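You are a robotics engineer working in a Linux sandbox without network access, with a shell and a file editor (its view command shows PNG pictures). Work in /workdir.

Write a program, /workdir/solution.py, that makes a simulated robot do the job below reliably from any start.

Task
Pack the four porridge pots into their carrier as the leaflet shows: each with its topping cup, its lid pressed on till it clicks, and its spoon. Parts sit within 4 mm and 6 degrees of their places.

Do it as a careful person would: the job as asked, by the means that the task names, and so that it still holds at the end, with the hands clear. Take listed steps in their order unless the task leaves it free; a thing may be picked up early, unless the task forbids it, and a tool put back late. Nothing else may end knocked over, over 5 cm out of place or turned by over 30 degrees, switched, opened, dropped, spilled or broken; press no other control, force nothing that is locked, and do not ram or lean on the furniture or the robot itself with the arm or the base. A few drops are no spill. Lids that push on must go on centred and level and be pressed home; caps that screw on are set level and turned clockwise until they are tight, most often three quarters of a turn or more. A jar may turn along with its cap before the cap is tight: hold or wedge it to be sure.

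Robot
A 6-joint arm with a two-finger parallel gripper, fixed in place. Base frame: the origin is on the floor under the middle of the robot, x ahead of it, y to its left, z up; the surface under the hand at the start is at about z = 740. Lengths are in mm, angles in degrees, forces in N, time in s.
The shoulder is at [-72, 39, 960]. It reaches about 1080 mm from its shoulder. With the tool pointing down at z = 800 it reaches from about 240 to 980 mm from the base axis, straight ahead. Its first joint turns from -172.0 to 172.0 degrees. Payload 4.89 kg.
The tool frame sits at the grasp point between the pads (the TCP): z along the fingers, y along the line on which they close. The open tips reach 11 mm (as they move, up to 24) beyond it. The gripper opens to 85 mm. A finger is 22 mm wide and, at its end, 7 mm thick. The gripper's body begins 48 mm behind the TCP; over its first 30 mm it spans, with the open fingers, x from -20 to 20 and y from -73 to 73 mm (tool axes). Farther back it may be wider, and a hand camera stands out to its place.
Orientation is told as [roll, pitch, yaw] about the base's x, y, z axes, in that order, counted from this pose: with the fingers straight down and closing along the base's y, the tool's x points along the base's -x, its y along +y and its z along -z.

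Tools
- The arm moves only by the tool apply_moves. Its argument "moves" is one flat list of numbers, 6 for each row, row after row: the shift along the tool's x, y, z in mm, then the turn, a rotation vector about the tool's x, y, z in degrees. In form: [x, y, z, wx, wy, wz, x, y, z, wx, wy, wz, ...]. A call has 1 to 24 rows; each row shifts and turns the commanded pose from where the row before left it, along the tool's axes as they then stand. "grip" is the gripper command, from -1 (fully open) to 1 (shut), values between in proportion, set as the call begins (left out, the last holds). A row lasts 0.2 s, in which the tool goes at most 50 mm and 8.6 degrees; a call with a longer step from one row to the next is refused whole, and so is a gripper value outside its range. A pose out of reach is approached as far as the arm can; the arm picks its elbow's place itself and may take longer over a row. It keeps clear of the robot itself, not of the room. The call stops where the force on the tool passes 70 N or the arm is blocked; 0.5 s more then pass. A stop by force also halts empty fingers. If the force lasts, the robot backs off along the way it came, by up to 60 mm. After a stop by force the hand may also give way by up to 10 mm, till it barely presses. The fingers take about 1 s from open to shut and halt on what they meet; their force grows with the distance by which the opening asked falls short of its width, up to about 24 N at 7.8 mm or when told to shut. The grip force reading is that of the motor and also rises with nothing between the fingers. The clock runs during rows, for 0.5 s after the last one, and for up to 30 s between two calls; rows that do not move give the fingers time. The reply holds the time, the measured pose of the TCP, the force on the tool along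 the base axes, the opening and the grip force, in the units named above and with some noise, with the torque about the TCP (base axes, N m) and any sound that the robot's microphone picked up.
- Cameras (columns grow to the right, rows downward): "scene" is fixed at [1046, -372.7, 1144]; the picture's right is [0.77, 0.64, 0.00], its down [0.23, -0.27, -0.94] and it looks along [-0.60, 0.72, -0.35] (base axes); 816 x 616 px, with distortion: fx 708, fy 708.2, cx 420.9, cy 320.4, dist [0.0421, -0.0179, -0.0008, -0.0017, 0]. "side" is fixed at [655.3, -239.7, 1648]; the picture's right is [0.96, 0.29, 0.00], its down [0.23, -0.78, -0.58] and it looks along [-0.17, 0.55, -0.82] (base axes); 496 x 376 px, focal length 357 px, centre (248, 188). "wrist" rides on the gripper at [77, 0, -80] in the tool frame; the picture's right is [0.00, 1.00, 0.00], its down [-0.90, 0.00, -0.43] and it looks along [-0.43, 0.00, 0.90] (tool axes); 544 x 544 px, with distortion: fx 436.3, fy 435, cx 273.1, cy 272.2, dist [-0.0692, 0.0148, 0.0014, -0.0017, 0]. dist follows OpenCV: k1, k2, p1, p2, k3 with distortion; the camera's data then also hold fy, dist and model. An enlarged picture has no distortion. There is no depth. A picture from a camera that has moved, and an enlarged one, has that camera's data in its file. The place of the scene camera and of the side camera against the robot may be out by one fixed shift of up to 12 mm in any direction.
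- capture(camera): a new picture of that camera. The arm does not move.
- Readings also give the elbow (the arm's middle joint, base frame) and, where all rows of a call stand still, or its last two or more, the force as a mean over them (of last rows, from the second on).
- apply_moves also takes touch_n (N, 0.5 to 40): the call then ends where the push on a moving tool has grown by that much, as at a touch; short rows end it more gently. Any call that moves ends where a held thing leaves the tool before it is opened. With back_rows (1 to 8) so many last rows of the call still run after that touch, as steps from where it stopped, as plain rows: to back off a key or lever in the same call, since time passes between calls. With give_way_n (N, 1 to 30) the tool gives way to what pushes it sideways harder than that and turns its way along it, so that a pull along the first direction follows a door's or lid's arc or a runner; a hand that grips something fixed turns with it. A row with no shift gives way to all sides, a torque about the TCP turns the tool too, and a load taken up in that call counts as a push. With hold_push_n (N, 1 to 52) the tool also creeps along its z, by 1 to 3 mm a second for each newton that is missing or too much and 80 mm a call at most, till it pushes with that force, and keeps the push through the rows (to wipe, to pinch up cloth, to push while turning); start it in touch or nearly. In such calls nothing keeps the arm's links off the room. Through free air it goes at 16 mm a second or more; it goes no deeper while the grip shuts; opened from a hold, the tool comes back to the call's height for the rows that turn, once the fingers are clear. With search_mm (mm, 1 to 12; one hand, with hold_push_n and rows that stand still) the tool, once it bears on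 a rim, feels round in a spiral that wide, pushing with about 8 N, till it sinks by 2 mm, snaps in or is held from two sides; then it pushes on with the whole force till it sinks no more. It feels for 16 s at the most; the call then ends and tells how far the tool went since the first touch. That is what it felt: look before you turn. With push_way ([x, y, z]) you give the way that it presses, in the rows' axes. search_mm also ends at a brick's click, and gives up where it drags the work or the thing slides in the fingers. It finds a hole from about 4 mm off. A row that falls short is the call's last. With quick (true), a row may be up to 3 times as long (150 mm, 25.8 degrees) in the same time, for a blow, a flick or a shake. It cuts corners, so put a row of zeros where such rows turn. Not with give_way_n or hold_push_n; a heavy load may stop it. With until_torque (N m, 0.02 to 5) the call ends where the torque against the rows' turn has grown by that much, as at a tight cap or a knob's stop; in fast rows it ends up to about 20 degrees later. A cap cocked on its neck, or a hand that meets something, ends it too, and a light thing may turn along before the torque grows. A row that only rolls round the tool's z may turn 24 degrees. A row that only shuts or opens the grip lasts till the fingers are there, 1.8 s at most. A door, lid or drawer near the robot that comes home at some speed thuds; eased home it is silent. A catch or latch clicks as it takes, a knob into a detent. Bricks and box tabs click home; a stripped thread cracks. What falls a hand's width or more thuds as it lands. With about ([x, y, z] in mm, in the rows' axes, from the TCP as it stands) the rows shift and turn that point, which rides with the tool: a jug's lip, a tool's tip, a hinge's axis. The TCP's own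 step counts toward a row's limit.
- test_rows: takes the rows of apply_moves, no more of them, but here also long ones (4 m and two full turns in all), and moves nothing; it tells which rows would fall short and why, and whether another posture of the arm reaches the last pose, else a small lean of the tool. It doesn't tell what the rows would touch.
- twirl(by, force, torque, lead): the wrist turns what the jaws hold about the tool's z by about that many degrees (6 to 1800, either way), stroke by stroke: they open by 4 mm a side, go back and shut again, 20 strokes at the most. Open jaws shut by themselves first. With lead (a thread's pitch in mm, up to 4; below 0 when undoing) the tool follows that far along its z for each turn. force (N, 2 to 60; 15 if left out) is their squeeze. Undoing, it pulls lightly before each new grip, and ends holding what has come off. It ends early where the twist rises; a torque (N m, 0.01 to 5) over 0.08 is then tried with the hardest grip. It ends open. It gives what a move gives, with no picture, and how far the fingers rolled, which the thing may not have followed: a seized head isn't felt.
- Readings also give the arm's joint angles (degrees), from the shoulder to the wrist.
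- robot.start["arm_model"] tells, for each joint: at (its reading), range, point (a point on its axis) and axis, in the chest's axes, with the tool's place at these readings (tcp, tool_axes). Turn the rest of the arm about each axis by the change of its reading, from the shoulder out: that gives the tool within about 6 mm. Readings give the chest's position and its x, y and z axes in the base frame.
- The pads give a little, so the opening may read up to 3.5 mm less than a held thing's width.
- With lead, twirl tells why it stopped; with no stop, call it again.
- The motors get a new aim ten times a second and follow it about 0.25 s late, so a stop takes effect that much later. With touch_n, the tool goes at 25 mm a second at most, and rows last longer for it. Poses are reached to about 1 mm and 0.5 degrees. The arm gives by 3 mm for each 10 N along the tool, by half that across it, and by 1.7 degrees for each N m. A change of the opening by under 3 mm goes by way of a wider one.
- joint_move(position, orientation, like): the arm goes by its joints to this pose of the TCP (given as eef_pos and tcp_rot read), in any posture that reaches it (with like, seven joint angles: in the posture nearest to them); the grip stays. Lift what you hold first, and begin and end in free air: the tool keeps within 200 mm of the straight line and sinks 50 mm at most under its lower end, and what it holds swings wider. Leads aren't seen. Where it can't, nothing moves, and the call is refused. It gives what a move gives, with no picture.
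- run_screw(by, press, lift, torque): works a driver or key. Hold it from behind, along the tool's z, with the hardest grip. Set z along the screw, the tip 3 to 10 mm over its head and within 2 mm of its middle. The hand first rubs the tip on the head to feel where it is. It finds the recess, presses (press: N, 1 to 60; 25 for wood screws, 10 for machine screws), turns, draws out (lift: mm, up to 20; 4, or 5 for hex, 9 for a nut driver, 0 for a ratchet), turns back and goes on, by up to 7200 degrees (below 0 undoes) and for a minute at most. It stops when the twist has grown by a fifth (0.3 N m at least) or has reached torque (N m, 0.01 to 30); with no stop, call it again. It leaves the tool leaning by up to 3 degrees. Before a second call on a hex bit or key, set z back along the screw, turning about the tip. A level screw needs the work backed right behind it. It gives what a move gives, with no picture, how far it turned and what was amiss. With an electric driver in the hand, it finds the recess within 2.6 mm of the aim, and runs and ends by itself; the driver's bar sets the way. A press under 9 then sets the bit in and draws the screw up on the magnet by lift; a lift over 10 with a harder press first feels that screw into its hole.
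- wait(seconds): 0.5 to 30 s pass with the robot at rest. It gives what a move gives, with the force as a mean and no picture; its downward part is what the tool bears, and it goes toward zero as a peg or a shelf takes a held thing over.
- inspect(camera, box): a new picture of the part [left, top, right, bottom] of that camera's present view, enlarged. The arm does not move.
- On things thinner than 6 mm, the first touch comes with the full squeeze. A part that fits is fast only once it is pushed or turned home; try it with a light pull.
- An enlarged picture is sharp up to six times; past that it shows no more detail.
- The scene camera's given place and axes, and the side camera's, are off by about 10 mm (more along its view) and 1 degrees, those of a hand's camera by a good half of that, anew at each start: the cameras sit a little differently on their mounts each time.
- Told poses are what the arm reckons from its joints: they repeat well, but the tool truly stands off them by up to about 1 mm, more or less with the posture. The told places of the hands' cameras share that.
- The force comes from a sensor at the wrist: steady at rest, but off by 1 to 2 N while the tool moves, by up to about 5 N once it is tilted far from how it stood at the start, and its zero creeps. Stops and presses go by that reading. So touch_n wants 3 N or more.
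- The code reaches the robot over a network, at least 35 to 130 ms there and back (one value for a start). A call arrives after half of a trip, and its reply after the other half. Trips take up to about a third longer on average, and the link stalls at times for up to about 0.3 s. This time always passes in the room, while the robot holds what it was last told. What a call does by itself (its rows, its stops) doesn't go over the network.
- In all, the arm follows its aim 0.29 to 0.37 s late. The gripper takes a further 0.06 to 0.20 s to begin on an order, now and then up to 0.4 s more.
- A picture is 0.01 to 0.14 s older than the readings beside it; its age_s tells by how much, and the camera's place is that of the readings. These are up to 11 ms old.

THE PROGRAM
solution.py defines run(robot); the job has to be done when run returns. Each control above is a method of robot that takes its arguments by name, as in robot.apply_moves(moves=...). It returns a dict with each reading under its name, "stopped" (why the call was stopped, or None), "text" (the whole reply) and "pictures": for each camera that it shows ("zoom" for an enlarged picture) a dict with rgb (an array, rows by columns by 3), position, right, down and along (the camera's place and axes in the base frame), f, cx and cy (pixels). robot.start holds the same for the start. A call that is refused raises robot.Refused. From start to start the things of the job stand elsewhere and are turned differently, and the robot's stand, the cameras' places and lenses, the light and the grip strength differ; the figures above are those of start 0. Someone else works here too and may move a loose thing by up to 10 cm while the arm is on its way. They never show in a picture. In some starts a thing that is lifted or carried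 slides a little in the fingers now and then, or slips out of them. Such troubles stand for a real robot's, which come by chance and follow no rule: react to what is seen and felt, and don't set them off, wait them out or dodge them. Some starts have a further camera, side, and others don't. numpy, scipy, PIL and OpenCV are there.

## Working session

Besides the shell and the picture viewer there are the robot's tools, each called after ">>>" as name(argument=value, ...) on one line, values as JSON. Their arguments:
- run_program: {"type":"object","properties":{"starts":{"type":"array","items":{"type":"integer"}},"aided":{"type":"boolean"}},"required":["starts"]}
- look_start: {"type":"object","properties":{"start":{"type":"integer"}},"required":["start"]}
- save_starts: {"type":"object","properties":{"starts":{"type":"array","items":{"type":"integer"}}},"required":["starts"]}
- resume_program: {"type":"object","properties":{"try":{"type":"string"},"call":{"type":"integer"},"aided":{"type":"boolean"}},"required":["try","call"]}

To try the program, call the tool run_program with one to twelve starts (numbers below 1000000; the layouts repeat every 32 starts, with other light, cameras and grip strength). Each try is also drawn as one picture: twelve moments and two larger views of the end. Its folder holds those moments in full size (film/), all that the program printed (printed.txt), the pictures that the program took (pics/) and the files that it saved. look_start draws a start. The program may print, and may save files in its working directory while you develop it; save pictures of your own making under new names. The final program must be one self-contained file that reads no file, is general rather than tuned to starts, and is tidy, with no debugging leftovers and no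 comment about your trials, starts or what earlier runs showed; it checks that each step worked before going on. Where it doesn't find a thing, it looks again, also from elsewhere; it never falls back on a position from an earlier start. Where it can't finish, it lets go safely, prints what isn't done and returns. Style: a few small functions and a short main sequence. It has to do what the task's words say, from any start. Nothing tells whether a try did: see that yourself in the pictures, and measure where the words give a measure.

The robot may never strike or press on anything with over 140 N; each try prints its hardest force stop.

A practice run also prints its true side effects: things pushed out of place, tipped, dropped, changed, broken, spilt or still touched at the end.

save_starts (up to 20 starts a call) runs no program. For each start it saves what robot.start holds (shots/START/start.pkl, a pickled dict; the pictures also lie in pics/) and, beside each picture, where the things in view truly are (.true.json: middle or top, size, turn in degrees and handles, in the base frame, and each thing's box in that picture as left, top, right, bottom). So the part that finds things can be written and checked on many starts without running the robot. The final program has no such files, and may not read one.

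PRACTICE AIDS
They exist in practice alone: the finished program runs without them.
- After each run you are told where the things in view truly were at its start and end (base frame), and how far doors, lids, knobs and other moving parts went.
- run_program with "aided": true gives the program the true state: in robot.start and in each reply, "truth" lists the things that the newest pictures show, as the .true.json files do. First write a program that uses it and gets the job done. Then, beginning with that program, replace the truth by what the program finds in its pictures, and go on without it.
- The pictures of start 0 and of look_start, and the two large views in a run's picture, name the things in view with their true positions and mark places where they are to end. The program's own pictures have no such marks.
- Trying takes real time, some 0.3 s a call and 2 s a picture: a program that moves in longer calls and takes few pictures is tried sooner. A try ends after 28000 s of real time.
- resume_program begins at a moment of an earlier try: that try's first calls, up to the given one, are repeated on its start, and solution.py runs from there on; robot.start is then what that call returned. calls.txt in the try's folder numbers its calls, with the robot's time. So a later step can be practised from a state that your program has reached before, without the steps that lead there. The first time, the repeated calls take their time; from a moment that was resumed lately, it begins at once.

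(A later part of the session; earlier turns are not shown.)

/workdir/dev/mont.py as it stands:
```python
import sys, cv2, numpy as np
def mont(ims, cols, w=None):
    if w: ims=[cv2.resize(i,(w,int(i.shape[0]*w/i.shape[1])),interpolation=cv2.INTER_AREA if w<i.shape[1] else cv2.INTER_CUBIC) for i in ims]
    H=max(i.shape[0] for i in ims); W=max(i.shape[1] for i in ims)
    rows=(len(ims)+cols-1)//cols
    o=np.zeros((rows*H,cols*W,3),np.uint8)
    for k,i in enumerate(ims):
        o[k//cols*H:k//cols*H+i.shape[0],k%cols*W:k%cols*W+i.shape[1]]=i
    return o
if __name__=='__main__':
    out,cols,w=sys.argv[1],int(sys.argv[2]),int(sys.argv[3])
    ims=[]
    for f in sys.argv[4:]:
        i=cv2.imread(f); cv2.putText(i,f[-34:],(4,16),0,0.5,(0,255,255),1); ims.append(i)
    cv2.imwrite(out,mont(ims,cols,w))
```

```bash
cd /workdir && cat src/d_run.py; cat dev/tail.py
```

```text
# ---------------------------------------------------------------- the arm

class Setback(Exception):
    """A step didn't work out; the part is to be tried afresh."""


class Arm:
    def __init__(self, robot):
        self.robot, self.reply = robot, robot.start
        self.lens = Lens(white_balance([robot.start["pictures"]["scene"]]))
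        self.load = self.grip = None

    @property
    def hand(self):
        pose = shift(self.reply["eef_pos"])
        pose[:3, :3] = Rotation.from_euler("xyz", self.reply["tcp_rot"], degrees=True).as_matrix()
        return pose @ DOWN

    @property
    def opening(self):
        return self.reply["width"]

    def follow(self, poses, **options):
        """Go through the tool poses, taking the held part along; tells whether nothing stopped the arm."""
        steps = [inverse(a) @ b for a, b in zip([self.hand, *poses], [*poses, poses[-1]])]
        rows = np.array([[*step[:3, 3], *Rotation.from_matrix(step[:3, :3]).as_rotvec(degrees=True)] for step in steps])
        rows[abs(rows) < 1e-6] = 0
        for first in range(0, len(rows), 24):
            self.reply = self.robot.apply_moves(moves=rows[first:first + 24].ravel().tolist(), **options)
            if self.reply["stopped"]:
                break
        if self.load:
            self.load.pose = self.hand @ self.grip
        return not self.reply["stopped"]

    def glide(self, goal, step=20.0, **options):
        """Go straight to a nearby pose."""
        start = self.hand
        way, rotvec = goal[:3, 3] - start[:3, 3], Rotation.from_matrix((inverse(start) @ goal)[:3, :3]).as_rotvec(degrees=True)
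        count = int(max(np.linalg.norm(way) / step, np.linalg.norm(rotvec) / 3)) + 1
        return self.follow([shift(way * t) @ start @ turn(rotvec * t) for t in np.arange(1, count + 1) / count], **options)

    def open_to(self, opening):
        self.reply = self.robot.apply_moves(moves=[0.0] * 6, grip=float(1 - 2 * opening / 85))

    def hold(self, part):
        self.load, self.grip = part, inverse(self.hand) @ part.pose

    def check_load(self):
        if self.load and self.reply["stopped"]:
            self.reply = self.robot.wait(seconds=1.0)
        if self.load and self.opening < 3:
            part, self.load = self.load, None
            raise Setback(f"the {part} slipped out of the fingers")

    def look(self):
        return View(self.robot.capture(camera="wrist")["pictures"]["wrist"], self.lens, self.hand, self.opening)


def looking_at(place, yaw, distance):
    """The downward tool pose from which the camera has the place in the middle of its picture."""
    return shift(place) @ turn(Z * yaw) @ DOWN @ shift(-np.array([77, 0, -80]) - distance * np.array([-0.43, 0, 0.9]))


def around_base(azimuth, radius, height):
    return shift(BASE * (1, 1, 0)) @ turn(Z * azimuth) @ shift([radius, 0, height]) @ DOWN


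# ---------------------------------------------------------------- the job

ABOVE_ALL = 880.0


class Job:
    def __init__(self, robot):
        self.arm, self.carrier, self.fixtures = Arm(robot), Thing(CARRIER), []
        self.ground = np.full((int(2 * SPAN / CELL),) * 2, ABOVE_ALL, np.int16)
        self.pots, self.lids, self.spoons = ([Thing(shape, day[0]) for day in DAYS] for shape in (POT, LID, SPOON))
        self.cups = [Thing(PLAIN_CUP if day[1] in ("banana", "chocolate") else CUP, day[1]) for day in DAYS]
        self.parts = self.pots + self.cups + self.lids + self.spoons
        self.packed, self.views = [], {part: [] for part in self.parts}

    def others(self, *excluded):
        return [thing for thing in (self.carrier, *self.fixtures, *self.parts) if thing.pose is not None and thing not in excluded]

    def column(self, part):
        return self.parts[self.parts.index(part) % 4::4]

    def seat(self, part):
        """The part's pose when it is packed."""
        day = self.parts.index(part) % 4
        if part.shape is POT:
            return self.carrier.pose @ shift(CARRIER.holes[day] - Z * 20)
        if part.shape is SPOON:
            return self.carrier.pose @ shift(CARRIER.marks[day] - Z * 24)
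        return self.pots[day].pose @ shift(Z * (78 if part.shape is LID else 67))

    # ------------------------------------------------------------ moving and looking

    def travel(self, goal, opening=None):
        """Go to a pose by a free way."""
        arm = self.arm
        points = hand_points(arm.opening, opening or arm.opening)
        if arm.load:
            points = np.vstack([points, np.c_[apply(arm.grip, arm.load.shape.hull), np.full(len(arm.load.shape.hull), 2)]])
        poses = route(arm.hand, goal, Obstacles(self.ground, self.others(arm.load)), points)
        if poses is None:
            raise Setback("there is no free way")
        arm.follow(poses, **({"grip": 1 - 2 * opening / 85} if opening else {}))
        arm.check_load()
        if np.linalg.norm((arm.hand - goal)[:3, 3]) > 15:
            raise Setback("the arm was stopped on its way")

    def views_from(self, hands):
        views = []
        for hand in hands:
            try:
                self.travel(hand, None if self.arm.load else 85)
                views.append(self.arm.look())
            except Setback:
                pass
        return views

    def views_of(self, place, distance, turns=(0, -60, 60)):
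        return self.views_from([looking_at(place, heading(place - BASE) + by, distance) for by in turns])

    def fan(self):
        """Views of the whole table."""
        middle = heading(self.carrier.middle - BASE)
        stations = [(by, 400) for by in (-33, -11, 11, 33)] + [(by, 690) for by in (26, 9, -9, -26)]
        side = 1 if heading(self.arm.hand[:3, 3] - BASE) < middle else -1
        return self.views_from([around_base(middle + side * by, radius, 1070) for by, radius in stations])

    # ------------------------------------------------------------ finding

    def survey(self):
        """Find the carrier, calibrate the camera on it, and find the leaflet, the trays and the parts."""
        scene = View(self.arm.robot.start["pictures"]["scene"], self.arm.lens)
        spots = np.vstack([scene.blobs(colour, TRAY + 20, 600, 12000) for colour in ("yellow", "green")]) - BASE
        azimuths = np.sort([heading(spot) for spot in spots if 350 < np.hypot(*spot[:2]) < 1100] or [heading(self.arm.hand[:3, 3])])
        self.arm.lens = Lens(self.arm.lens.tint)
        views = []
        for by, radius in product((0, -20, 20), (560, 440, 680)):
            views += self.views_from([around_base((azimuths[0] + azimuths[-1]) / 2 + by, radius, 1070)])
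            self.carrier.pose = sight_carrier(views[-1]) if views else None
            if self.carrier.pose is not None:
                break
        else:
            raise Setback("the carrier wasn't found")
        for turns in ((0, -85, 85), (-45, 45)):
            views += self.views_of(self.carrier.middle, 320, turns)
            if calibrate(self.carrier, views) > 0.75:
                break
        else:
            raise Setback("the camera couldn't be calibrated")
        views += self.fan()
        self.arm.lens.tint = white_balance([{"rgb": view.rgb} for view in views])
        for view in views:
            view.masks.clear()
        fit(self.carrier, views, LEVEL, (4, 3, 2, 2), calibrate=True)
        leaflet = find_marked(LEAFLET, [day[0] for day in DAYS], views, least=0.5)
        self.fixtures += [Thing(LEAFLET, None, leaflet)] if leaflet is not None else []
        self.ground = map_ground(views)
        for part in self.parts:
            self.spot(part, views)
        self.fixtures += [Thing(HOLDER, None, spoon.pose) for spoon in self.spoons if spoon.pose is not None and spoon.tilt < 20]

    def spot(self, part, views):
        pose = find_part(part, views, self.others(part))
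        if pose is not None:
            part.pose, self.views[part] = pose, best_views(apply(pose, part.shape.centre), views)[:3]
        return pose is not None

    def search(self, part):
        """Look for a part around where it last was, then all over the table."""
        last, part.pose = part.pose, None
        if last is not None and self.spot(part, self.views_of(np.r_[last[:2, 3], TRAY + 20], 330)):
            return
        if not self.spot(part, self.fan()):
            raise Setback(f"the {part} wasn't found")

    def examine(self, part):
        """Look at the part from where the hand is; tells how far off it was thought to be."""
        view, before, others = self.arm.look(), part.at(part.pose), self.others(part)
        fit(part, [view, *self.views[part]], freedom(part), (14, 10, 6, 4, 3, 2), others)
        if fit(part.at(part.pose), [view], (1, 1, 1, 1, 1, 1), (4, 3), others) < 0.4:
            part.pose = before.pose
            return np.inf
        settle(part, view.eye)
        self.views[part] = [view, *self.views[part]][:4]
        return np.linalg.norm(part.hull - before.hull, axis=1).max()

    def move_carrier(self, pose):
        for part in self.packed:
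            part.pose = pose @ inverse(self.carrier.pose) @ part.pose
        self.carrier.pose = pose

    def search_carrier(self):
        riders = [part.at(inverse(self.carrier.pose) @ part.pose) for part in self.packed]
        for turns in ((0,), (-60, 60), (-120, 120)):
            views = self.views_of(self.carrier.middle, 400, turns)
            pose = find_marked(CARRIER, ["slot"] * 4, views, LEVEL, riders, self.others(self.carrier, *self.packed), 0.55)
            if pose is not None:
                return self.move_carrier(pose)
        raise Setback("the carrier wasn't found")

    def sight_seat(self, part, view, reaches):
        """Measure anew where the part is to go; tells whether that place is about where it was."""
        carrier = self.carrier.at(self.carrier.pose)
        support = fit(carrier, [view], (5, 5, 0.01, 0.01, 0.01, 2), reaches, self.others(self.carrier))
        if support > 0.55:
            self.move_carrier(carrier.pose)
        if part.shape in (POT, SPOON):
            return support > 0.55
        pot = self.column(part)[0]
        return fit(pot, [view], (2, 2, 0.01, 0.01, 0.01, 0.01), reaches, self.others(pot)) > 0.4

    def sight_load(self, view, reaches):
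        """Measure how the part sits in the fingers."""
        part = self.arm.load
        spread = (1.5, 0.5, 1.5, 0.5, 3, 0.5) if part.shape is SPOON else (2, 2, 2, 2, 2, 0.01)
        support = fit(part, [view], spread, reaches, self.others(part))
        self.arm.hold(part)
        return support

    # ------------------------------------------------------------ planning

    def parking_places(self, part):
        """Free, flat spots among the things, the nearest to the part and the carrier first."""
        obstacles = Obstacles(self.ground, self.others(part))
        area = cv2.convexHull(np.array([thing.middle[:2] for thing in self.others() if thing.shape is not LEAFLET], np.float32))
        spots = np.array([(x, y, 0) for x, y in product(np.arange(-1000.0, 1000, 20), repeat=2)
                          if cv2.pointPolygonTest(area, (x, y), False) > 0])
        heights = obstacles.under(spots)
        spots[:, 2] = heights[:, 0]
        lowest = cv2.erode(self.ground, np.ones((41, 41)))[tuple(cells(spots).T[::-1])]
        room = MARGINS[(heights <= spots[:, 2:]).sum(1) - 1] * (lowest == spots[:, 2]) * (spots[:, 2] <= TRAY)
        costs = (np.linalg.norm(spots - part.middle, axis=1) / 20 - room + abs(np.hypot(*(spots - BASE)[:, :2].T) - 620) / 8)
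        chosen = []
        for spot in spots[np.argsort(costs)][room[np.argsort(costs)] >= 48]:
            if all(np.linalg.norm(spot - other) > 70 for other in chosen):
                chosen.append(spot)
        return chosen[:4]

    def goals(self, part):
        """Groups of poses to bring the part to, the best first: its seat, and places where it can be taken anew."""
        yield [self.seat(part)], True
        if part.shape is POT:
            spots = self.parking_places(part)
            yield [shift(spot) for spot in spots] if part.tilt > 8 else [], False
            yield [shift(spot + Z * 27.5) @ turn(Z * (heading(BASE - spot) + by)) @ turn(Y * 88) @ shift(-POT.centre)
                   for spot in spots for by in (0, -45, 45, -90, 90)], False

    def plan(self, part):
        """The grasp, the tool's poses for taking the part and for putting it down, and whether that packs it."""
        ways, current = grasps(part.shape), self.arm.hand
        obstacles = Obstacles(self.ground, self.others(part))
        takes = grasp_costs(part.shape, part.pose, obstacles, current, False)
        for poses, final in self.goals(part):
            around = Obstacles(self.ground, self.others(*self.column(part)[:3] if final else [], part))
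            options = [(grasp.cost + take[0] + put[0], grasp, take[1], put[1]) for pose in poses
                       for grasp, take, put in zip(ways, takes, grasp_costs(part.shape, pose, around, current, True))
                       if not final or grasp.tool[2, 2] < -0.8]
            cost, *best = min(options, key=lambda option: option[0], default=(np.inf,))
            if cost < np.inf:
                return *best, final
        raise Setback(f"the {part} can't be reached")

    # ------------------------------------------------------------ handling

    def take(self, part):
        """Grip the part and lift it; tells the pose it is meant for and whether that is its seat."""
        arm = self.arm
        for _ in range(4):
            grasp, hand, put, final = self.plan(part)
            tool = inverse(part.pose) @ hand
            self.travel(hand @ shift(Z * -APPROACH), grasp.opening)
            error = self.examine(part)
            if error == np.inf:
                self.search(part)
            elif error < 5:
                break
        else:
            raise Setback(f"the {part} wasn't seen clearly")
        if not arm.glide(part.pose @ tool, 5, touch_n=5) or self.examine(part) > 4:
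            arm.glide(arm.hand @ shift(Z * -APPROACH))
            raise Setback(f"the {part} wasn't between the fingers")
        if np.linalg.norm((part.pose @ tool - arm.hand)[:3, 3]) > 1:
            arm.glide(part.pose @ tool, 2, touch_n=5)
        arm.open_to(0)
        if abs(arm.opening - grasp.width) > 3:
            arm.open_to(grasp.opening)
            arm.glide(arm.hand @ shift(Z * -APPROACH))
            raise Setback(f"the grip on the {part} failed")
        squeezed = apply(inverse(arm.hand), apply(part.pose, Z * tool[2, 3].clip(0, part.shape.height)))[1] * (part.shape is not SPOON)
        part.pose = shift(-squeezed * arm.hand[:3, 1]) @ part.pose
        arm.hold(part)
        self.views[part] = []
        arm.glide(shift(Z * 35) @ arm.hand, 10)
        arm.check_load()
        return put @ inverse(tool), final

    def hand_for(self, pose, above=0.0):
        """The tool's pose that brings the held part over that pose; a round part keeps its spin."""
        held = self.arm.load.pose
        if isinstance(self.arm.load.shape, Round):
            axis = np.cross(held[:3, 2], pose[:3, 2])
            pose = shift(pose[:3, 3]) @ turn(unit(axis) * angle(held[:3, 2], pose[:3, 2])) @ shift(-held[:3, 3]) @ held
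        return shift(Z * above) @ pose @ inverse(self.arm.grip)

    def release(self):
        arm = self.arm
        arm.load = None
        arm.open_to(min(arm.opening + (7 if arm.opening < 20 else 11), 85))
        arm.glide(arm.hand @ shift(Z * -APPROACH), 12)

    def park(self, part, pose):
        self.travel(shift(Z * 40) @ pose @ inverse(self.arm.grip))
        self.sight_load(self.arm.look(), (10, 6, 4, 3, 2))
        self.arm.glide(self.hand_for(pose, 14), 5, touch_n=5)
        self.arm.glide(self.hand_for(pose, -14), 1.5, touch_n=3)
        self.arm.check_load()
        self.release()

    def hover(self, part, spin):
        """Bring the part over its seat, with both in sight."""
        for _ in range(3):
            seat = self.seat(part) @ spin
            hand = shift(Z * (ABOVE_ALL - seat[2, 3])) @ seat @ inverse(self.arm.grip)
            self.travel(shift(-25 * unit(hand[:3, 0] * (1, 1, 0))) @ hand)
            view = self.arm.look()
            self.sight_load(view, (14, 10, 6, 4, 3, 2))
            if self.sight_seat(part, view, (10, 6, 4, 3, 2)):
                return
            self.search_carrier()
        raise Setback(f"the place of the {part} wasn't seen clearly")

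    def insert(self, part):
        """Lower the part into its seat; tells whether it went all the way."""
        arm, depth = self.arm, {"pot": 20, "cup": 18, "lid": 17, "spoon": 24}[part.shape.name]
        arm.glide(self.hand_for(self.seat(part), ABOVE_ALL - self.seat(part)[2, 3]))
        arm.glide(self.hand_for(self.seat(part), depth + 7), 5, touch_n=5)
        for _ in range(3):
            arm.check_load()
            view = arm.look()
            self.sight_load(view, (6, 4, 3, 2))
            if not self.sight_seat(part, view, (5, 4, 3, 2)):
                return False
            arm.glide(self.hand_for(self.seat(part), depth + 3), 2, touch_n=5)
            arm.glide(self.hand_for(self.seat(part), -4), 1.5, touch_n=7)
            arm.check_load()
            if part.pose[2, 3] - self.seat(part)[2, 3] < 4:
                return True
            arm.glide(self.hand_for(self.seat(part), depth + 5), 5)
        return False

    def seated(self, part):
        """Whether the part is seen in its seat."""
        view = self.arm.look()
        self.sight_seat(part, view, (5, 4, 3, 2))
        part.pose = self.seat(part)
        found = part.at(part.pose)
        support = fit(found, [view], (2, 2, 1, 1, 1, 2), (8, 6, 4, 3, 2), self.others(part))
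        return support > 0.4 and np.linalg.norm(found.middle - part.middle) < 4

    def pack(self, part):
        if part.pose is None:
            self.search(part)
        pose, final = self.take(part)
        while not final:
            self.park(part, pose)
            pose, final = self.take(part)
        spin = inverse(self.seat(part)) @ pose
        for _ in range(3):
            self.hover(part, spin)
            if self.insert(part):
                break
        else:
            raise Setback(f"the {part} didn't go in")
        self.release()
        if not self.seated(part):
            raise Setback(f"the {part} isn't in its place")
        self.packed.append(part)


def run(robot):
    job = Job(robot)
    job.survey()
    for part in job.parts:
        for _ in range(3):
            try:
                job.pack(part)
                break
            except Setback as setback:
                print(setback)
                if job.arm.load:
                    return

# ================= dev tail =================
import pickle, time, traceback, os
np.set_printoptions(suppress=True, precision=1, linewidth=200)
_log = open('log.txt', 'w', buffering=1)
_D = dict(job=None, view=None, n=0, calls=0, truth=[], quiet=0, pics=[])
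def print(*a):
    _log.write('%d| ' % _D['calls'] + ' '.join(map(str, a)) + '\n')
def _flush():
    v, job = _D['view'], _D['job']
    if v is None: return
    _D['view'] = None
    im = cv2.resize(v.rgb[..., ::-1].copy(), None, fx=1.5, fy=1.5, interpolation=cv2.INTER_CUBIC)
    for t in job.others():
        if t.shape is HOLDER or not v.sees(t.hull).any() or (t.middle - v.eye) @ v.pose[:3, 2] < 20: continue
        P, N, pol = contour(t, v, job.others(t))
        if len(P):
            for (u, w), p in zip(v.project(apply(t.pose, P)), pol):
                cv2.circle(im, (int((u + .5) * 24 - 8), int((w + .5) * 24 - 8)), 13, (255, 0, 255) if p else (255, 255, 0), -1, cv2.LINE_AA, 4)
    cv2.imwrite('o%03d.jpg' % v.n, im, [1, 80])
_KNOWN = {'time_s','eef_pos','tcp_rot','ft_force','torque','width','gripper_force','joint angles','elbow','chest position','chest axes',"joints allow a turn about the tool's z of",'mean force'}
class _Robot:
    def __init__(s, r): s.r = r; s.start = r.start; s.Refused = r.Refused
    def __getattr__(s, name):
        def call(**kw):
            if name != 'capture': _flush()
            r = getattr(s.r, name)(**kw); _D['calls'] += 1
            if 'truth' in r: _D['truth'] = r['truth']
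            if name != 'capture':
                extra = [l[:130] for l in r['text'].split('\n') if l.split(':')[0] not in _KNOWN and 'as much as was asked' not in l and not l.startswith('truth')]
                if extra or 'touch_n' in kw or 'hold_push_n' in kw or len(kw.get('moves', ())) == 6:
                    print('   mv', {k: round(v, 2) for k, v in kw.items() if k != 'moves' and not isinstance(v, list)}, r['eef_pos'], 'F', r['ft_force'], 'w', r['width'], *extra)
            return r
        return call
def _true(t):
    c = [u for u in _D['truth'] if u['name'].split()[-1] == t.shape.name]
    if not c: return ''
    u = min(c, key=lambda u: np.linalg.norm(t.middle - u['centre']))
    return 'ERR %s tilt %.0f/%d' % (t.middle - u['centre'], t.tilt, u['tilt'])
_look = Arm.look
def _l(s):
    _flush(); v = _look(s); v.n = _D['calls']; _D['view'] = v
    _D['pics'].append(dict(n=v.n, hand=v.hand, opening=v.opening, error=s.lens.error, tint=s.lens.tint, told=v.told, truth=_D['truth'],
                           things=[(str(t), t.pose) for t in _D['job'].others()]))
    return v
Arm.look = _l
_fit = fit
def fit(thing, views, *a, **k):
    b = thing.at(thing.pose); q = _fit(thing, views, *a, **k)
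    if not _D['quiet']: print('   fit', thing, len(views), '%.2f' % q, 'by', thing.middle - b.middle, '%.1f' % Rotation.from_matrix((inverse(b.pose) @ thing.pose)[:3, :3]).magnitude().__mul__(57.3), _true(thing))
    return q
def _quiet(f):
    def g(*a, **k):
        _D['quiet'] += 1
        try: return f(*a, **k)
        finally: _D['quiet'] -= 1
    return g
find_part, find_marked = _quiet(find_part), _quiet(find_marked)
def _wrap(name, show):
    f = getattr(Job, name)
    def g(s, *a, **k):
        r = f(s, *a, **k); print(name, *[x for x in a if isinstance(x, Thing)], show(s, a, r)); return r
    setattr(Job, name, g)
_wrap('plan', lambda s, a, r: 'lean %.0f w %.0f slant %.0f/%.0f roll %.0f/%.0f stretch %.0f final %s' % (angle(r[0].tool[:3, 2], -Z), r[0].width, angle(r[1][:3, 2], -Z), angle(r[2][:3, 2], -Z), posture(r[1])[1], posture(r[2])[1], posture(r[1])[2], r[3]))
_wrap('spot', lambda s, a, r: r and '%s tilt %.0f' % (a[0].middle, a[0].tilt))
_wrap('insert', lambda s, a, r: '%s off %s' % (r, (inverse(s.seat(a[0])) @ a[0].pose)[:3, 3]))
_wrap('seated', lambda s, a, r: r)
_wrap('search_carrier', lambda s, a, r: s.carrier.middle)
_wrap('survey', lambda s, a, r: 'lens %s fixtures %d' % (s.arm.lens.error[:3, 3], len(s.fixtures)))
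_init = Job.__init__
def _i(s, robot): _D['job'] = s; _init(s, robot)
Job.__init__ = _i
_sb = Setback.__init__
def _s(s, *a): _sb(s, *a); print('SETBACK', *a)
Setback.__init__ = _s
_run = run
def run(robot):
    t0 = time.process_time()
    try: _run(_Robot(robot))
    except Exception: print('CRASH', traceback.format_exc())
    _flush(); job = _D['job']
    print('END packed', len(job.packed), 'cpu %.0f' % (time.process_time() - t0))
    g = np.clip((job.ground.astype(int) - 700) * 2, 0, 255).astype(np.uint8); cv2.imwrite('ground.png', g[::-2, ::2])
    pickle.dump(_D['pics'], open('looks.pkl', 'wb'))
```

```bash
cd /workdir && ls runs | tail -5 && sed -n 1,140p runs/011_start36/log.txt | cut -c1-230
```

```text
009_start48
010_start36
010_start41
011_start32
011_start36
9|    fit None carrier 4 0.92 by [ 0.  0. -0.] 0.0 ERR [1.2 2.1 0.5] tilt 0/0
9|    fit None carrier 4 0.92 by [ 0. -0. -0.] 0.0 ERR [1.2 2.1 0.5] tilt 0/0
16|    mv {'grip': -1.0} [180.0, 374.4, 1069.8] F [-0.5, -0.9, 0.1] w 85.1 out of reach, approached as far as the arm can: row 5 (row 5: the arm would meet the robot's body; short by 15.0 mm and 2.0 degree
16| SETBACK the arm was stopped on its way
24|    fit None carrier 11 0.89 by [ 0.  -0.1 -0. ] 0.6 ERR [1.3 2.  0.5] tilt 0/0
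24| spot red pot [ 75.5 599.5 783. ] tilt 0
24| spot yellow pot [411.2 800.3 782.9] tilt 0
24| spot green pot [185.8 783.7 787.3] tilt 15
24| spot blue pot [350.8 483.1 783.3] tilt 0
24| spot hazelnut cup False
24| spot chocolate cup [666.4 296.6 762.4] tilt 2
24| spot raspberry cup [474.2 660.5 753.8] tilt 2
24| spot banana cup [385.1 382.9 753.8] tilt 1
24| spot red lid [715.3 402.2 754.2] tilt 13
24| spot yellow lid [801.9 273.6 759.9] tilt 1
24| spot green lid [872.5 168.5 749. ] tilt 0
24| spot blue lid [602.6 210.2 758.3] tilt 1
24| spot red spoon [214.2 533.8 804.5] tilt 0
24| spot yellow spoon [142.5 606.8 804.5] tilt 0
24| spot green spoon [574.6 160.  804.5] tilt 0
24| spot blue spoon [645.3  89.5 804.5] tilt 0
24| survey lens [-0. -2. -1.] fixtures 5
24| plan red pot lean 0 w 57 slant 0/0 roll 16/-10 stretch 495 final True
26|    mv {'grip': -0.69} [76.9, 601.9, 899.3] F [-0.4, 0.0, 0.0] w 72.4
27|    fit red pot 2 0.70 by [0.1 0.  0.4] 0.4 ERR [1.6 1.5 1.4] tilt 0/0
27|    fit red pot 1 0.70 by [ 0.   0.2 -0.4] 0.2 ERR [1.6 1.7 1. ] tilt 0/0
28|    mv {'touch_n': 5} [76.5, 599.5, 820.5] F [-0.6, -0.2, 0.5] w 72.4
29|    fit red pot 3 0.74 by [-0.  -0.3  0.6] 0.2 ERR [1.7 1.5 1.2] tilt 0/0
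29|    fit red pot 1 0.78 by [ 0.1  0.  -0.1] 0.0 ERR [1.8 1.5 1.1] tilt 0/0
30|    mv {'touch_n': 5} [76.2, 600.7, 821.8] F [-0.4, -0.3, -0.1] w 72.4
31|    mv {'grip': 1.0} [76.3, 600.9, 821.9] F [-0.9, -0.4, -0.3] w 57.6
34|    fit red pot 1 0.64 by [-0.1  0.3  0.3] 0.3 ERR [2.3 2.4 0.4] tilt 0/0
34|    fit None carrier 1 0.79 by [0.  0.2 0. ] 0.0 ERR [1.3 2.3 0.5] tilt 0/0
36|    mv {'touch_n': 5} [428.1, 562.3, 861.2] F [-0.6, 0.7, -0.4] w 57.6
37|    fit red pot 1 0.73 by [0.2 0.1 0.4] 0.1 ERR [1.9 1.9 0.6] tilt 0/0
37|    fit None carrier 1 0.71 by [0.4 0.1 0. ] 0.0 ERR [1.7 2.4 0.5] tilt 0/0
38|    mv {'touch_n': 5} [428.3, 562.5, 856.3] F [-1.1, -0.3, -0.6] w 57.6
39|    mv {'touch_n': 7} [428.3, 562.7, 834.8] F [-0.8, 0.2, 0.7] w 57.6
40| insert red pot True off [0.  0.4 0.7]
41|    mv {'grip': -0.61} [428.2, 562.6, 834.8] F [-0.4, -0.1, 0.2] w 68.4
43|    fit None carrier 1 0.74 by [-0.3 -0.3  0. ] 0.0 ERR [1.4 2.1 0.5] tilt 0/0
43|    fit red pot 1 0.72 by [0.  0.  0.3] 0.4 ERR [ 1.7  1.8 -0.2] tilt 0/0
43| seated red pot True
43| plan yellow pot lean 0 w 57 slant 0/0 roll -13/-57 stretch 771 final True
45|    fit yellow pot 4 0.74 by [ 0.  -0.1  0. ] 0.0 ERR [2.3 2.2 0.9] tilt 0/0
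45|    fit yellow pot 1 0.69 by [ 0.  -0.1  0.1] 0.1 ERR [2.3 2.1 1. ] tilt 0/0
46|    mv {'touch_n': 5} [411.7, 800.1, 821.0] F [-0.1, 0.1, 1.0] w 72.4
47|    fit yellow pot 5 0.60 by [-0.  -0.1  0.3] 0.0 ERR [-44.7 -47.8   0.9] tilt 0/0
47|    fit yellow pot 1 0.06 by [ 0.2 -0.1 -0.1] 0.1 ERR [-44.5 -47.9   0.8] tilt 0/0
48| SETBACK the yellow pot wasn't between the fingers
48| the yellow pot wasn't between the fingers
48| plan yellow pot lean 0 w 57 slant 0/0 roll -13/-57 stretch 771 final True
50|    fit yellow pot 5 0.60 by [-0.  -0.1  0.3] 0.0 ERR [-44.7 -47.8   0.9] tilt 0/0
50|    fit yellow pot 1 0.05 by [ 0.  -0.2 -0.1] 0.1 ERR [-44.7 -48.    0.8] tilt 0/0
56| spot yellow pot [458.2 849.9 783.2] tilt 0
56| plan yellow pot lean 12 w 57 slant 12/12 roll 28/-70 stretch 792 final True
58|    fit yellow pot 4 0.75 by [ 0.1 -0.3  0.4] 0.1 ERR [2.3 1.6 1.6] tilt 0/0
58|    fit yellow pot 1 0.77 by [ 0.3  0.  -0.1] 0.2 ERR [2.6 1.6 1.5] tilt 0/0
59|    mv {'touch_n': 5} [457.2, 848.3, 821.6] F [-1.1, -0.6, 0.2] w 72.4
60|    fit yellow pot 5 0.72 by [-0.4 -0.4  0.9] 0.3 ERR [2.4 1.5 1.5] tilt 0/0
60|    fit yellow pot 1 0.76 by [ 0.5  0.1 -0.4] 0.0 ERR [2.9 1.6 1.1] tilt 0/0
61|    mv {'touch_n': 5} [458.2, 849.7, 821.1] F [-0.8, -1.2, 0.5] w 72.4
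62|    mv {'grip': 1.0} [458.2, 849.7, 821.2] F [-1.1, -0.7, 0.2] w 57.6
65|    fit yellow pot 1 0.72 by [ 0.7 -1.   0.3] 0.0 ERR [0.9 1.5 0.8] tilt 0/0
65|    fit None carrier 1 0.73 by [-0.1 -0.1  0. ] 0.1 ERR [1.3 2.  0.5] tilt 0/0
67|    mv {'touch_n': 5} [482.6, 506.6, 860.1] F [0.0, -1.0, -0.3] w 57.6
68|    fit yellow pot 1 0.74 by [-0.  -0.2  0.2] 0.0 ERR [1.1 1.5 1. ] tilt 0/0
68|    fit None carrier 1 0.64 by [-0.4  0.2  0. ] 0.0 ERR [0.9 2.1 0.5] tilt 0/0
69|    mv {'touch_n': 5} [481.5, 506.4, 856.9] F [-0.3, -0.9, 0.1] w 57.6
70|    mv {'touch_n': 7} [481.6, 506.1, 834.5] F [-0.8, -0.8, 0.9] w 57.6
71| insert yellow pot True off [ 0.5 -0.4  0.9]
72|    mv {'grip': -0.61} [481.7, 506.2, 834.6] F [-0.3, -0.7, 0.6] w 68.4
74|    fit None carrier 1 0.70 by [ 0.4 -0.1  0. ] 0.0 ERR [1.3 2.  0.5] tilt 0/0
74|    fit yellow pot 1 0.74 by [ 0.2 -0.5  1. ] 0.5 ERR [1.8 1.  0.5] tilt 0/0
74| seated yellow pot True
74| plan green pot lean 0 w 57 slant 15/0 roll -73/-73 stretch 737 final True
76|    fit green pot 2 0.68 by [-0.4 -0.1 -0.3] 0.3 ERR [ 1.4  1.6 -0. ] tilt 15/15
76|    fit green pot 1 0.70 by [-0.2 -0.1 -0.4] 0.1 ERR [ 1.3  1.5 -0.4] tilt 15/15
77|    mv {'touch_n': 5} [177.7, 790.5, 824.9] F [-1.2, 0.9, 0.3] w 72.4
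78|    fit green pot 3 0.67 by [-0.2 -0.2 -0.1] 0.1 ERR [1.3 1.4 0.2] tilt 15/15
78|    fit green pot 1 0.72 by [-0.1 -0.1 -0.1] 0.1 ERR [1.1 1.3 0.1] tilt 15/15
79|    mv {'grip': 1.0} [178.6, 790.8, 825.2] F [-1.4, 1.0, 0.1] w 57.2
82|    fit green pot 1 0.63 by [ 0.   0.7 -0.2] 0.7 ERR [0.8 1.8 0.4] tilt 1/1
82|    fit None carrier 1 0.79 by [-0.1 -0.1  0. ] 0.0 ERR [1.2 1.9 0.5] tilt 0/0
84|    mv {'touch_n': 5} [537.4, 449.8, 860.8] F [-0.4, 0.4, 0.1] w 57.2
85|    fit green pot 1 0.66 by [0.1 0.2 0.1] 0.1 ERR [1.1 1.1 0.4] tilt 0/0
85|    fit None carrier 1 0.68 by [-0.4  0.1  0. ] 0.0 ERR [0.8 2.  0.5] tilt 0/0
86|    mv {'touch_n': 5} [536.9, 449.5, 858.9] F [-0.3, 0.1, 0.2] w 57.2
87|    mv {'touch_n': 7} [536.9, 449.3, 835.8] F [-1.2, 0.3, 0.9] w 57.2
88| insert green pot True off [ 0.6 -0.8  0.9]
89|    mv {'grip': -0.6} [536.9, 449.2, 835.8] F [-0.9, -0.3, 0.6] w 68.0
91|    fit None carrier 1 0.75 by [ 0.3 -0.3  0. ] 0.0 ERR [1.1 1.7 0.5] tilt 0/0
91|    fit green pot 1 0.75 by [-0.6 -0.5  0.1] 0.4 ERR [ 2.   1.5 -0.4] tilt 0/0
91| seated green pot True
91| plan blue pot lean 0 w 57 slant 0/0 roll -75/-70 stretch 460 final True
93|    fit blue pot 4 0.58 by [-0.3  0.1  0. ] 0.3 ERR [1.5 1.2 1.3] tilt 0/0
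93|    fit blue pot 1 0.65 by [-0.5  0.2 -0.1] 0.4 ERR [1.  1.3 1.2] tilt 0/0
94|    mv {'touch_n': 5} [350.4, 483.3, 820.0] F [-0.4, -0.9, 0.0] w 72.0
95|    fit blue pot 5 0.53 by [-0.3 -0.3  0.9] 0.1 ERR [1.  1.1 1.5] tilt 0/0
95|    fit blue pot 1 0.68 by [-0.4  0.  -0.2] 0.5 ERR [0.7 1.1 1.2] tilt 0/0
96|    mv {'touch_n': 5} [350.3, 483.3, 821.3] F [-0.5, -1.0, 0.2] w 72.0
97|    mv {'grip': 1.0} [350.3, 483.3, 821.5] F [-0.3, -0.6, 0.3] w 56.0
100|    fit blue pot 1 0.66 by [0.9 0.1 0.5] 0.5 ERR [1.7 1.4 0.9] tilt 1/0
100|    fit None carrier 1 0.77 by [ 0.4  0.2 -0. ] 0.0 ERR [1.5 1.9 0.5] tilt 0/0
102|    mv {'touch_n': 5} [591.9, 395.4, 861.3] F [-0.8, -0.3, -0.4] w 56.0
103|    fit blue pot 1 0.68 by [-0.   0.3 -0.1] 0.0 ERR [1.5 1.5 0.8] tilt 0/0
103|    fit None carrier 1 0.65 by [-0.4  0.2  0. ] 0.0 ERR [1.1 2.1 0.5] tilt 0/0
104|    mv {'touch_n': 5} [592.0, 395.6, 857.3] F [0.0, 0.3, 0.0] w 56.0
105|    mv {'touch_n': 7} [592.1, 395.8, 834.4] F [-0.7, -0.4, 1.7] w 56.0
106| insert blue pot True off [-0.4  0.8  0.4]
107|    mv {'grip': -0.58} [592.1, 395.8, 834.4] F [-0.5, -0.9, 0.9] w 67.3
109|    fit None carrier 1 0.69 by [ 0.1 -0.3  0. ] 0.0 ERR [1.2 1.8 0.5] tilt 0/0
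109|    fit blue pot 1 0.74 by [0.1 0.7 0.5] 0.4 ERR [1.9 1.6 0. ] tilt 0/0
109| seated blue pot True
116|    mv {'grip': -1.0} [180.7, 374.9, 1069.6] F [-0.1, -0.4, 0.4] w 85.1 out of reach, approached as far as the arm can: row 5 (row 5: the arm would meet the robot's body; short by 15.0 mm and 2.0 degree
116| SETBACK the arm was stopped on its way
124| spot hazelnut cup False
124| SETBACK the hazelnut cup wasn't found
124| the hazelnut cup wasn't found
140| spot hazelnut cup [209.3 653.8 763.1] tilt 2
140| plan hazelnut cup lean 0 w 52 slant 2/0 roll -14/-10 stretch 570 final True
142|    fit hazelnut cup 3 0.47 by [ 0.3  0.3 -0.7] 2.3 ERR [ 1.6  3.1 -1.6] tilt 3/0
142|    fit hazelnut cup 1 0.37 by [-0.  -0.1  0.1] 0.2 ERR [ 1.6  2.9 -1.6] tilt 4/0
148| spot hazelnut cup [209.2 652.5 763.4] tilt 5
148| plan hazelnut cup lean 0 w 52 slant 5/0 roll -103/-80 stretch 583 final True
150|    fit hazelnut cup 4 0.44 by [-0.4 -0.4  0.6] 4.1 ERR [ 0.9  1.  -0. ] tilt 1/0
150|    fit hazelnut cup 1 0.50 by [-0.2 -0.1 -0.3] 0.4 ERR [ 0.7  1.  -0.3] tilt 1/0
151|    mv {'touch_n': 5} [208.5, 653.4, 790.5] F [-1.2, 0.3, -0.1] w 68.0
152|    fit hazelnut cup 5 0.45 by [-0.  -0.3  0.7] 0.3 ERR [1.  0.7 1.1] tilt 1/0
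152|    fit hazelnut cup 1 0.64 by [-0.7 -0.1 -0.6] 0.9 ERR [0.3 0.7 0.5] tilt 0/0
153|    mv {'touch_n': 5} [207.9, 651.8, 790.6] F [-1.0, 0.1, -0.7] w 68.0
154|    mv {'grip': 1.0} [207.9, 651.8, 790.8] F [-0.7, 0.2, -0.5] w 51.7
157|    fit hazelnut cup 1 0.73 by [ 0.1  1.4 -0.6] 1.2 ERR [ 0.7  1.8 -0.6] tilt 1/1
157|    fit None carrier 1 0.58 by [-0.4  0.1  0. ] 0.1 ERR [0.8 1.8 0.5] tilt 0/0
157|    fit red pot 1 0.70 by [-0.2  0.2  0. ] 0.0 ERR [ 1.   1.8 -0.5] tilt 0/0
159|    mv {'touch_n': 5} [427.2, 560.2, 885.8] F [-0.6, 0.1, -0.3] w 51.7
160|    fit hazelnut cup 1 0.63 by [ 0.4 -0.4  0.9] 0.6 ERR [0.6 1.6 0.7] tilt 0/0
160|    fit None carrier 1 0.63 by [-0.2  0.2  0. ] 0.1 ERR [0.6 2.  0.5] tilt 0/0
160|    fit red pot 1 0.62 by [-0.  0.  0.] 0.0 ERR [ 0.6  2.  -0.5] tilt 0/0
161|    mv {'touch_n': 5} [425.8, 562.2, 881.8] F [0.0, -0.1, 0.0] w 51.7
```

```bash
cd /workdir && ls runs/011_start36 | grep -v '^o[0-9]' ; grep -vE "fit " runs/011_start36/log.txt | sed -n '85,400p' | cut -c1-170 | grep -E "snap|insert|seated|SETBACK|END|plan|stopped" | head -70; tail -25 runs/011_start36/log.txt | cut -c1-170
```

```text
calls.txt
film
film.png
ground.png
log.txt
looks.pkl
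pics
printed.txt
solution.py
180| insert chocolate cup True off [0.2 0.4 2.8]
183| seated chocolate cup True
183| plan raspberry cup lean 0 w 52 slant 2/0 roll -72/-73 stretch 679 final True
198| insert raspberry cup True off [0.8 0.1 0.9]
201| seated raspberry cup True
201| plan banana cup lean 0 w 52 slant 1/0 roll -76/-70 stretch 393 final True
215| insert banana cup True off [0.4 0.2 1.2]
218| seated banana cup True
218| plan red lid lean 0 w 58 slant 13/0 roll -44/-70 stretch 683 final True
231|    mv {'touch_n': 7} [426.4, 562.9, 856.2] F [-0.6, -0.2, -0.1] w 59.3 heard: snap
232| insert red lid True off [0.2 0.3 0.4]
235| seated red lid True
235| plan yellow lid lean 0 w 58 slant 1/0 roll -69/-66 stretch 679 final True
248|    mv {'touch_n': 7} [481.8, 507.3, 856.3] F [-0.2, -0.6, 0.6] w 59.3 heard: snap
249| insert yellow lid True off [ 0.2 -0.1  0.7]
252| seated yellow lid True
252| plan green lid lean 0 w 58 slant 0/0 roll -128/-63 stretch 720 final True
265|    mv {'touch_n': 7} [537.0, 450.2, 857.1] F [-0.6, 0.0, 0.5] w 59.3 heard: snap
266| insert green lid True off [0.2 0.4 0.6]
269| seated green lid True
269| plan blue lid lean 12 w 58 slant 13/12 roll -66/-65 stretch 501 final True
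283|    mv {'touch_n': 7} [591.8, 400.4, 861.0] F [-0.4, 1.0, 0.4] w 58.7 heard: snap
284| insert blue lid True off [-0.2 -0.1  0.9]
287| seated blue lid True
287| plan red spoon lean 0 w 6 slant 0/0 roll -8/90 stretch 460 final True
295| plan red spoon lean 0 w 6 slant 0/0 roll -74/-90 stretch 462 final True
308| insert red spoon True off [-0.3 -0.3 -0.7]
311| seated red spoon True
311| plan yellow spoon lean 0 w 6 slant 0/0 roll -66/-97 stretch 516 final True
325| insert yellow spoon True off [0.3 0.5 0.5]
328| seated yellow spoon True
328| plan green spoon lean 0 w 6 slant 0/0 roll -134/-104 stretch 444 final True
342| insert green spoon True off [-0.7 -0.5 -0.5]
345| seated green spoon True
345| plan blue spoon lean 0 w 6 slant 0/0 roll -142/-112 stretch 496 final True
372| insert blue spoon False off [-1.1  0.4 30. ]
377| insert blue spoon False off [-0.3 -0.1 30.9]
390| insert blue spoon False off [-1.5  0.6 30.2]
390| SETBACK the blue spoon didn't go in
390| END packed 15 cpu 39
371|    mv {'touch_n': 5} [556.3, 358.8, 884.9] F [-0.7, -0.4, 0.4] w 6.5
372|    fit blue spoon 1 0.57 by [-0.2  0.3 -0.1] 0.5 ERR [-0.3  1.8  0.5] tilt 1/1
372|    fit None carrier 1 0.53 by [-0.7 -0.1  0. ] 0.1 ERR [0.6 1.8 0.5] tilt 0/0
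372| insert blue spoon False off [-1.1  0.4 30. ]
374|    fit blue spoon 1 0.59 by [ 0.3 -0.2 -0.2] 0.2 ERR [-0.1  1.6 -0.1] tilt 0/1
374|    fit None carrier 1 0.57 by [ 0.3 -0.1  0. ] 0.0 ERR [1.5 1.8 0.5] tilt 0/0
376|    mv {'touch_n': 5} [556.1, 359.3, 885.9] F [-0.4, 0.1, 0.1] w 6.5
377|    fit blue spoon 1 0.60 by [-0.2 -0.1  0.1] 0.3 ERR [-0.3  1.5  0.4] tilt 0/1
377|    fit None carrier 1 0.52 by [-0.9 -0.1  0. ] 0.0 ERR [0.6 1.7 0.5] tilt 0/0
377| insert blue spoon False off [-0.3 -0.1 30.9]
379|    fit blue spoon 1 0.57 by [ 0.3  0.1 -0. ] 0.1 ERR [-0.7  1.6  0.4] tilt 0/0
379|    fit None carrier 1 0.55 by [-0.   0.1  0. ] 0.1 ERR [1.5 1.9 0.5] tilt 0/0
381| search_carrier [500.6 468.9 756.5]
383|    fit blue spoon 1 0.60 by [ 0.1 -0.2 -0.1] 0.4 ERR [-0.3  1.2  0.6] tilt 0/1
383|    fit None carrier 1 0.53 by [-0.2 -0.2  0. ] 0.0 ERR [1.4 1.7 0.5] tilt 0/0
385| search_carrier [500.6 469.1 756.5]
387|    fit blue spoon 1 0.61 by [ 0.  -0.1 -0.1] 0.4 ERR [ 0.3  0.5 -0.5] tilt 0/0
387|    fit None carrier 1 0.57 by [-0.2 -0.5  0. ] 0.0 ERR [1.4 1.7 0.5] tilt 0/0
389|    mv {'touch_n': 5} [557.3, 359.0, 885.6] F [-0.2, -0.2, 0.1] w 6.5
390|    fit blue spoon 1 0.57 by [-0.2  0.1 -0.2] 0.5 ERR [ 0.1  0.9 -0.4] tilt 1/0
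390|    fit None carrier 1 0.52 by [-0.7 -0.   0. ] 0.1 ERR [0.7 1.6 0.5] tilt 0/0
390| insert blue spoon False off [-1.5  0.6 30.2]
390| SETBACK the blue spoon didn't go in
390| the blue spoon didn't go in
390| END packed 15 cpu 39
```

```bash
cd /workdir && python3 dev/mont.py view/a.png 3 520 runs/011_start36/o142.jpg runs/011_start36/o150.jpg runs/011_start36/o152.jpg && ls runs/011_start36/o*.jpg | tail -8; ls runs/011_start36/film | head -20; cat runs/011_start36/printed.txt | head
```

```text
runs/011_start36/o374.jpg
runs/011_start36/o377.jpg
runs/011_start36/o379.jpg
runs/011_start36/o381.jpg
runs/011_start36/o383.jpg
runs/011_start36/o385.jpg
runs/011_start36/o387.jpg
runs/011_start36/o390.jpg
00_0s.png
01_30s.png
02_80s.png
03_105s.png
04_141s.png
05_177s.png
06_245s.png
07_307s.png
08_383s.png
09_476s.png
10_630s.png
11_748s.png
```

View /workdir/view/a.png

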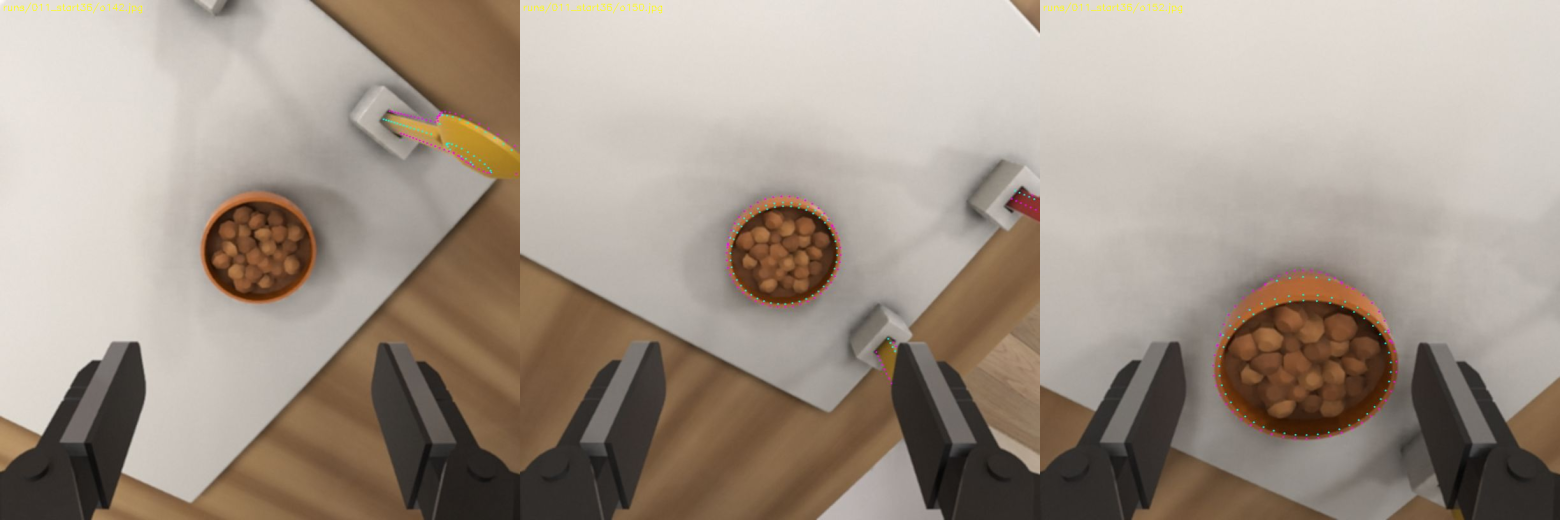

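```bash
cd /workdir && python3 dev/mont.py view/b.png 2 800 runs/011_start36/o379.jpg runs/011_start36/o390.jpg; ls runs/011_start36/pics | head -5; head -30 runs/011_start36/calls.txt | cut -c1-200
```

```text
000_scene.json
000_scene.png
000_side.json
000_side.png
000_wrist.json
1 3.4 s apply_moves
2 3.4 s capture
3 6.1 s apply_moves
4 6.2 s capture
5 10.5 s apply_moves
6 10.6 s capture
7 16.1 s apply_moves
8 17.9 s apply_moves
9 18.0 s capture
10 24.5 s apply_moves
11 24.5 s capture
12 27.2 s apply_moves
13 27.3 s capture
14 30.0 s apply_moves
15 30.1 s capture
16 31.8 s apply_moves
17 35.1 s apply_moves
18 35.1 s capture
19 38.0 s apply_moves
20 38.1 s capture
21 41.0 s apply_moves
22 41.1 s capture
23 44.0 s apply_moves
24 44.0 s capture
25 65.7 s apply_moves
26 66.6 s apply_moves
27 66.7 s capture
28 70.8 s apply_moves
29 70.9 s capture
30 72.0 s apply_moves
```

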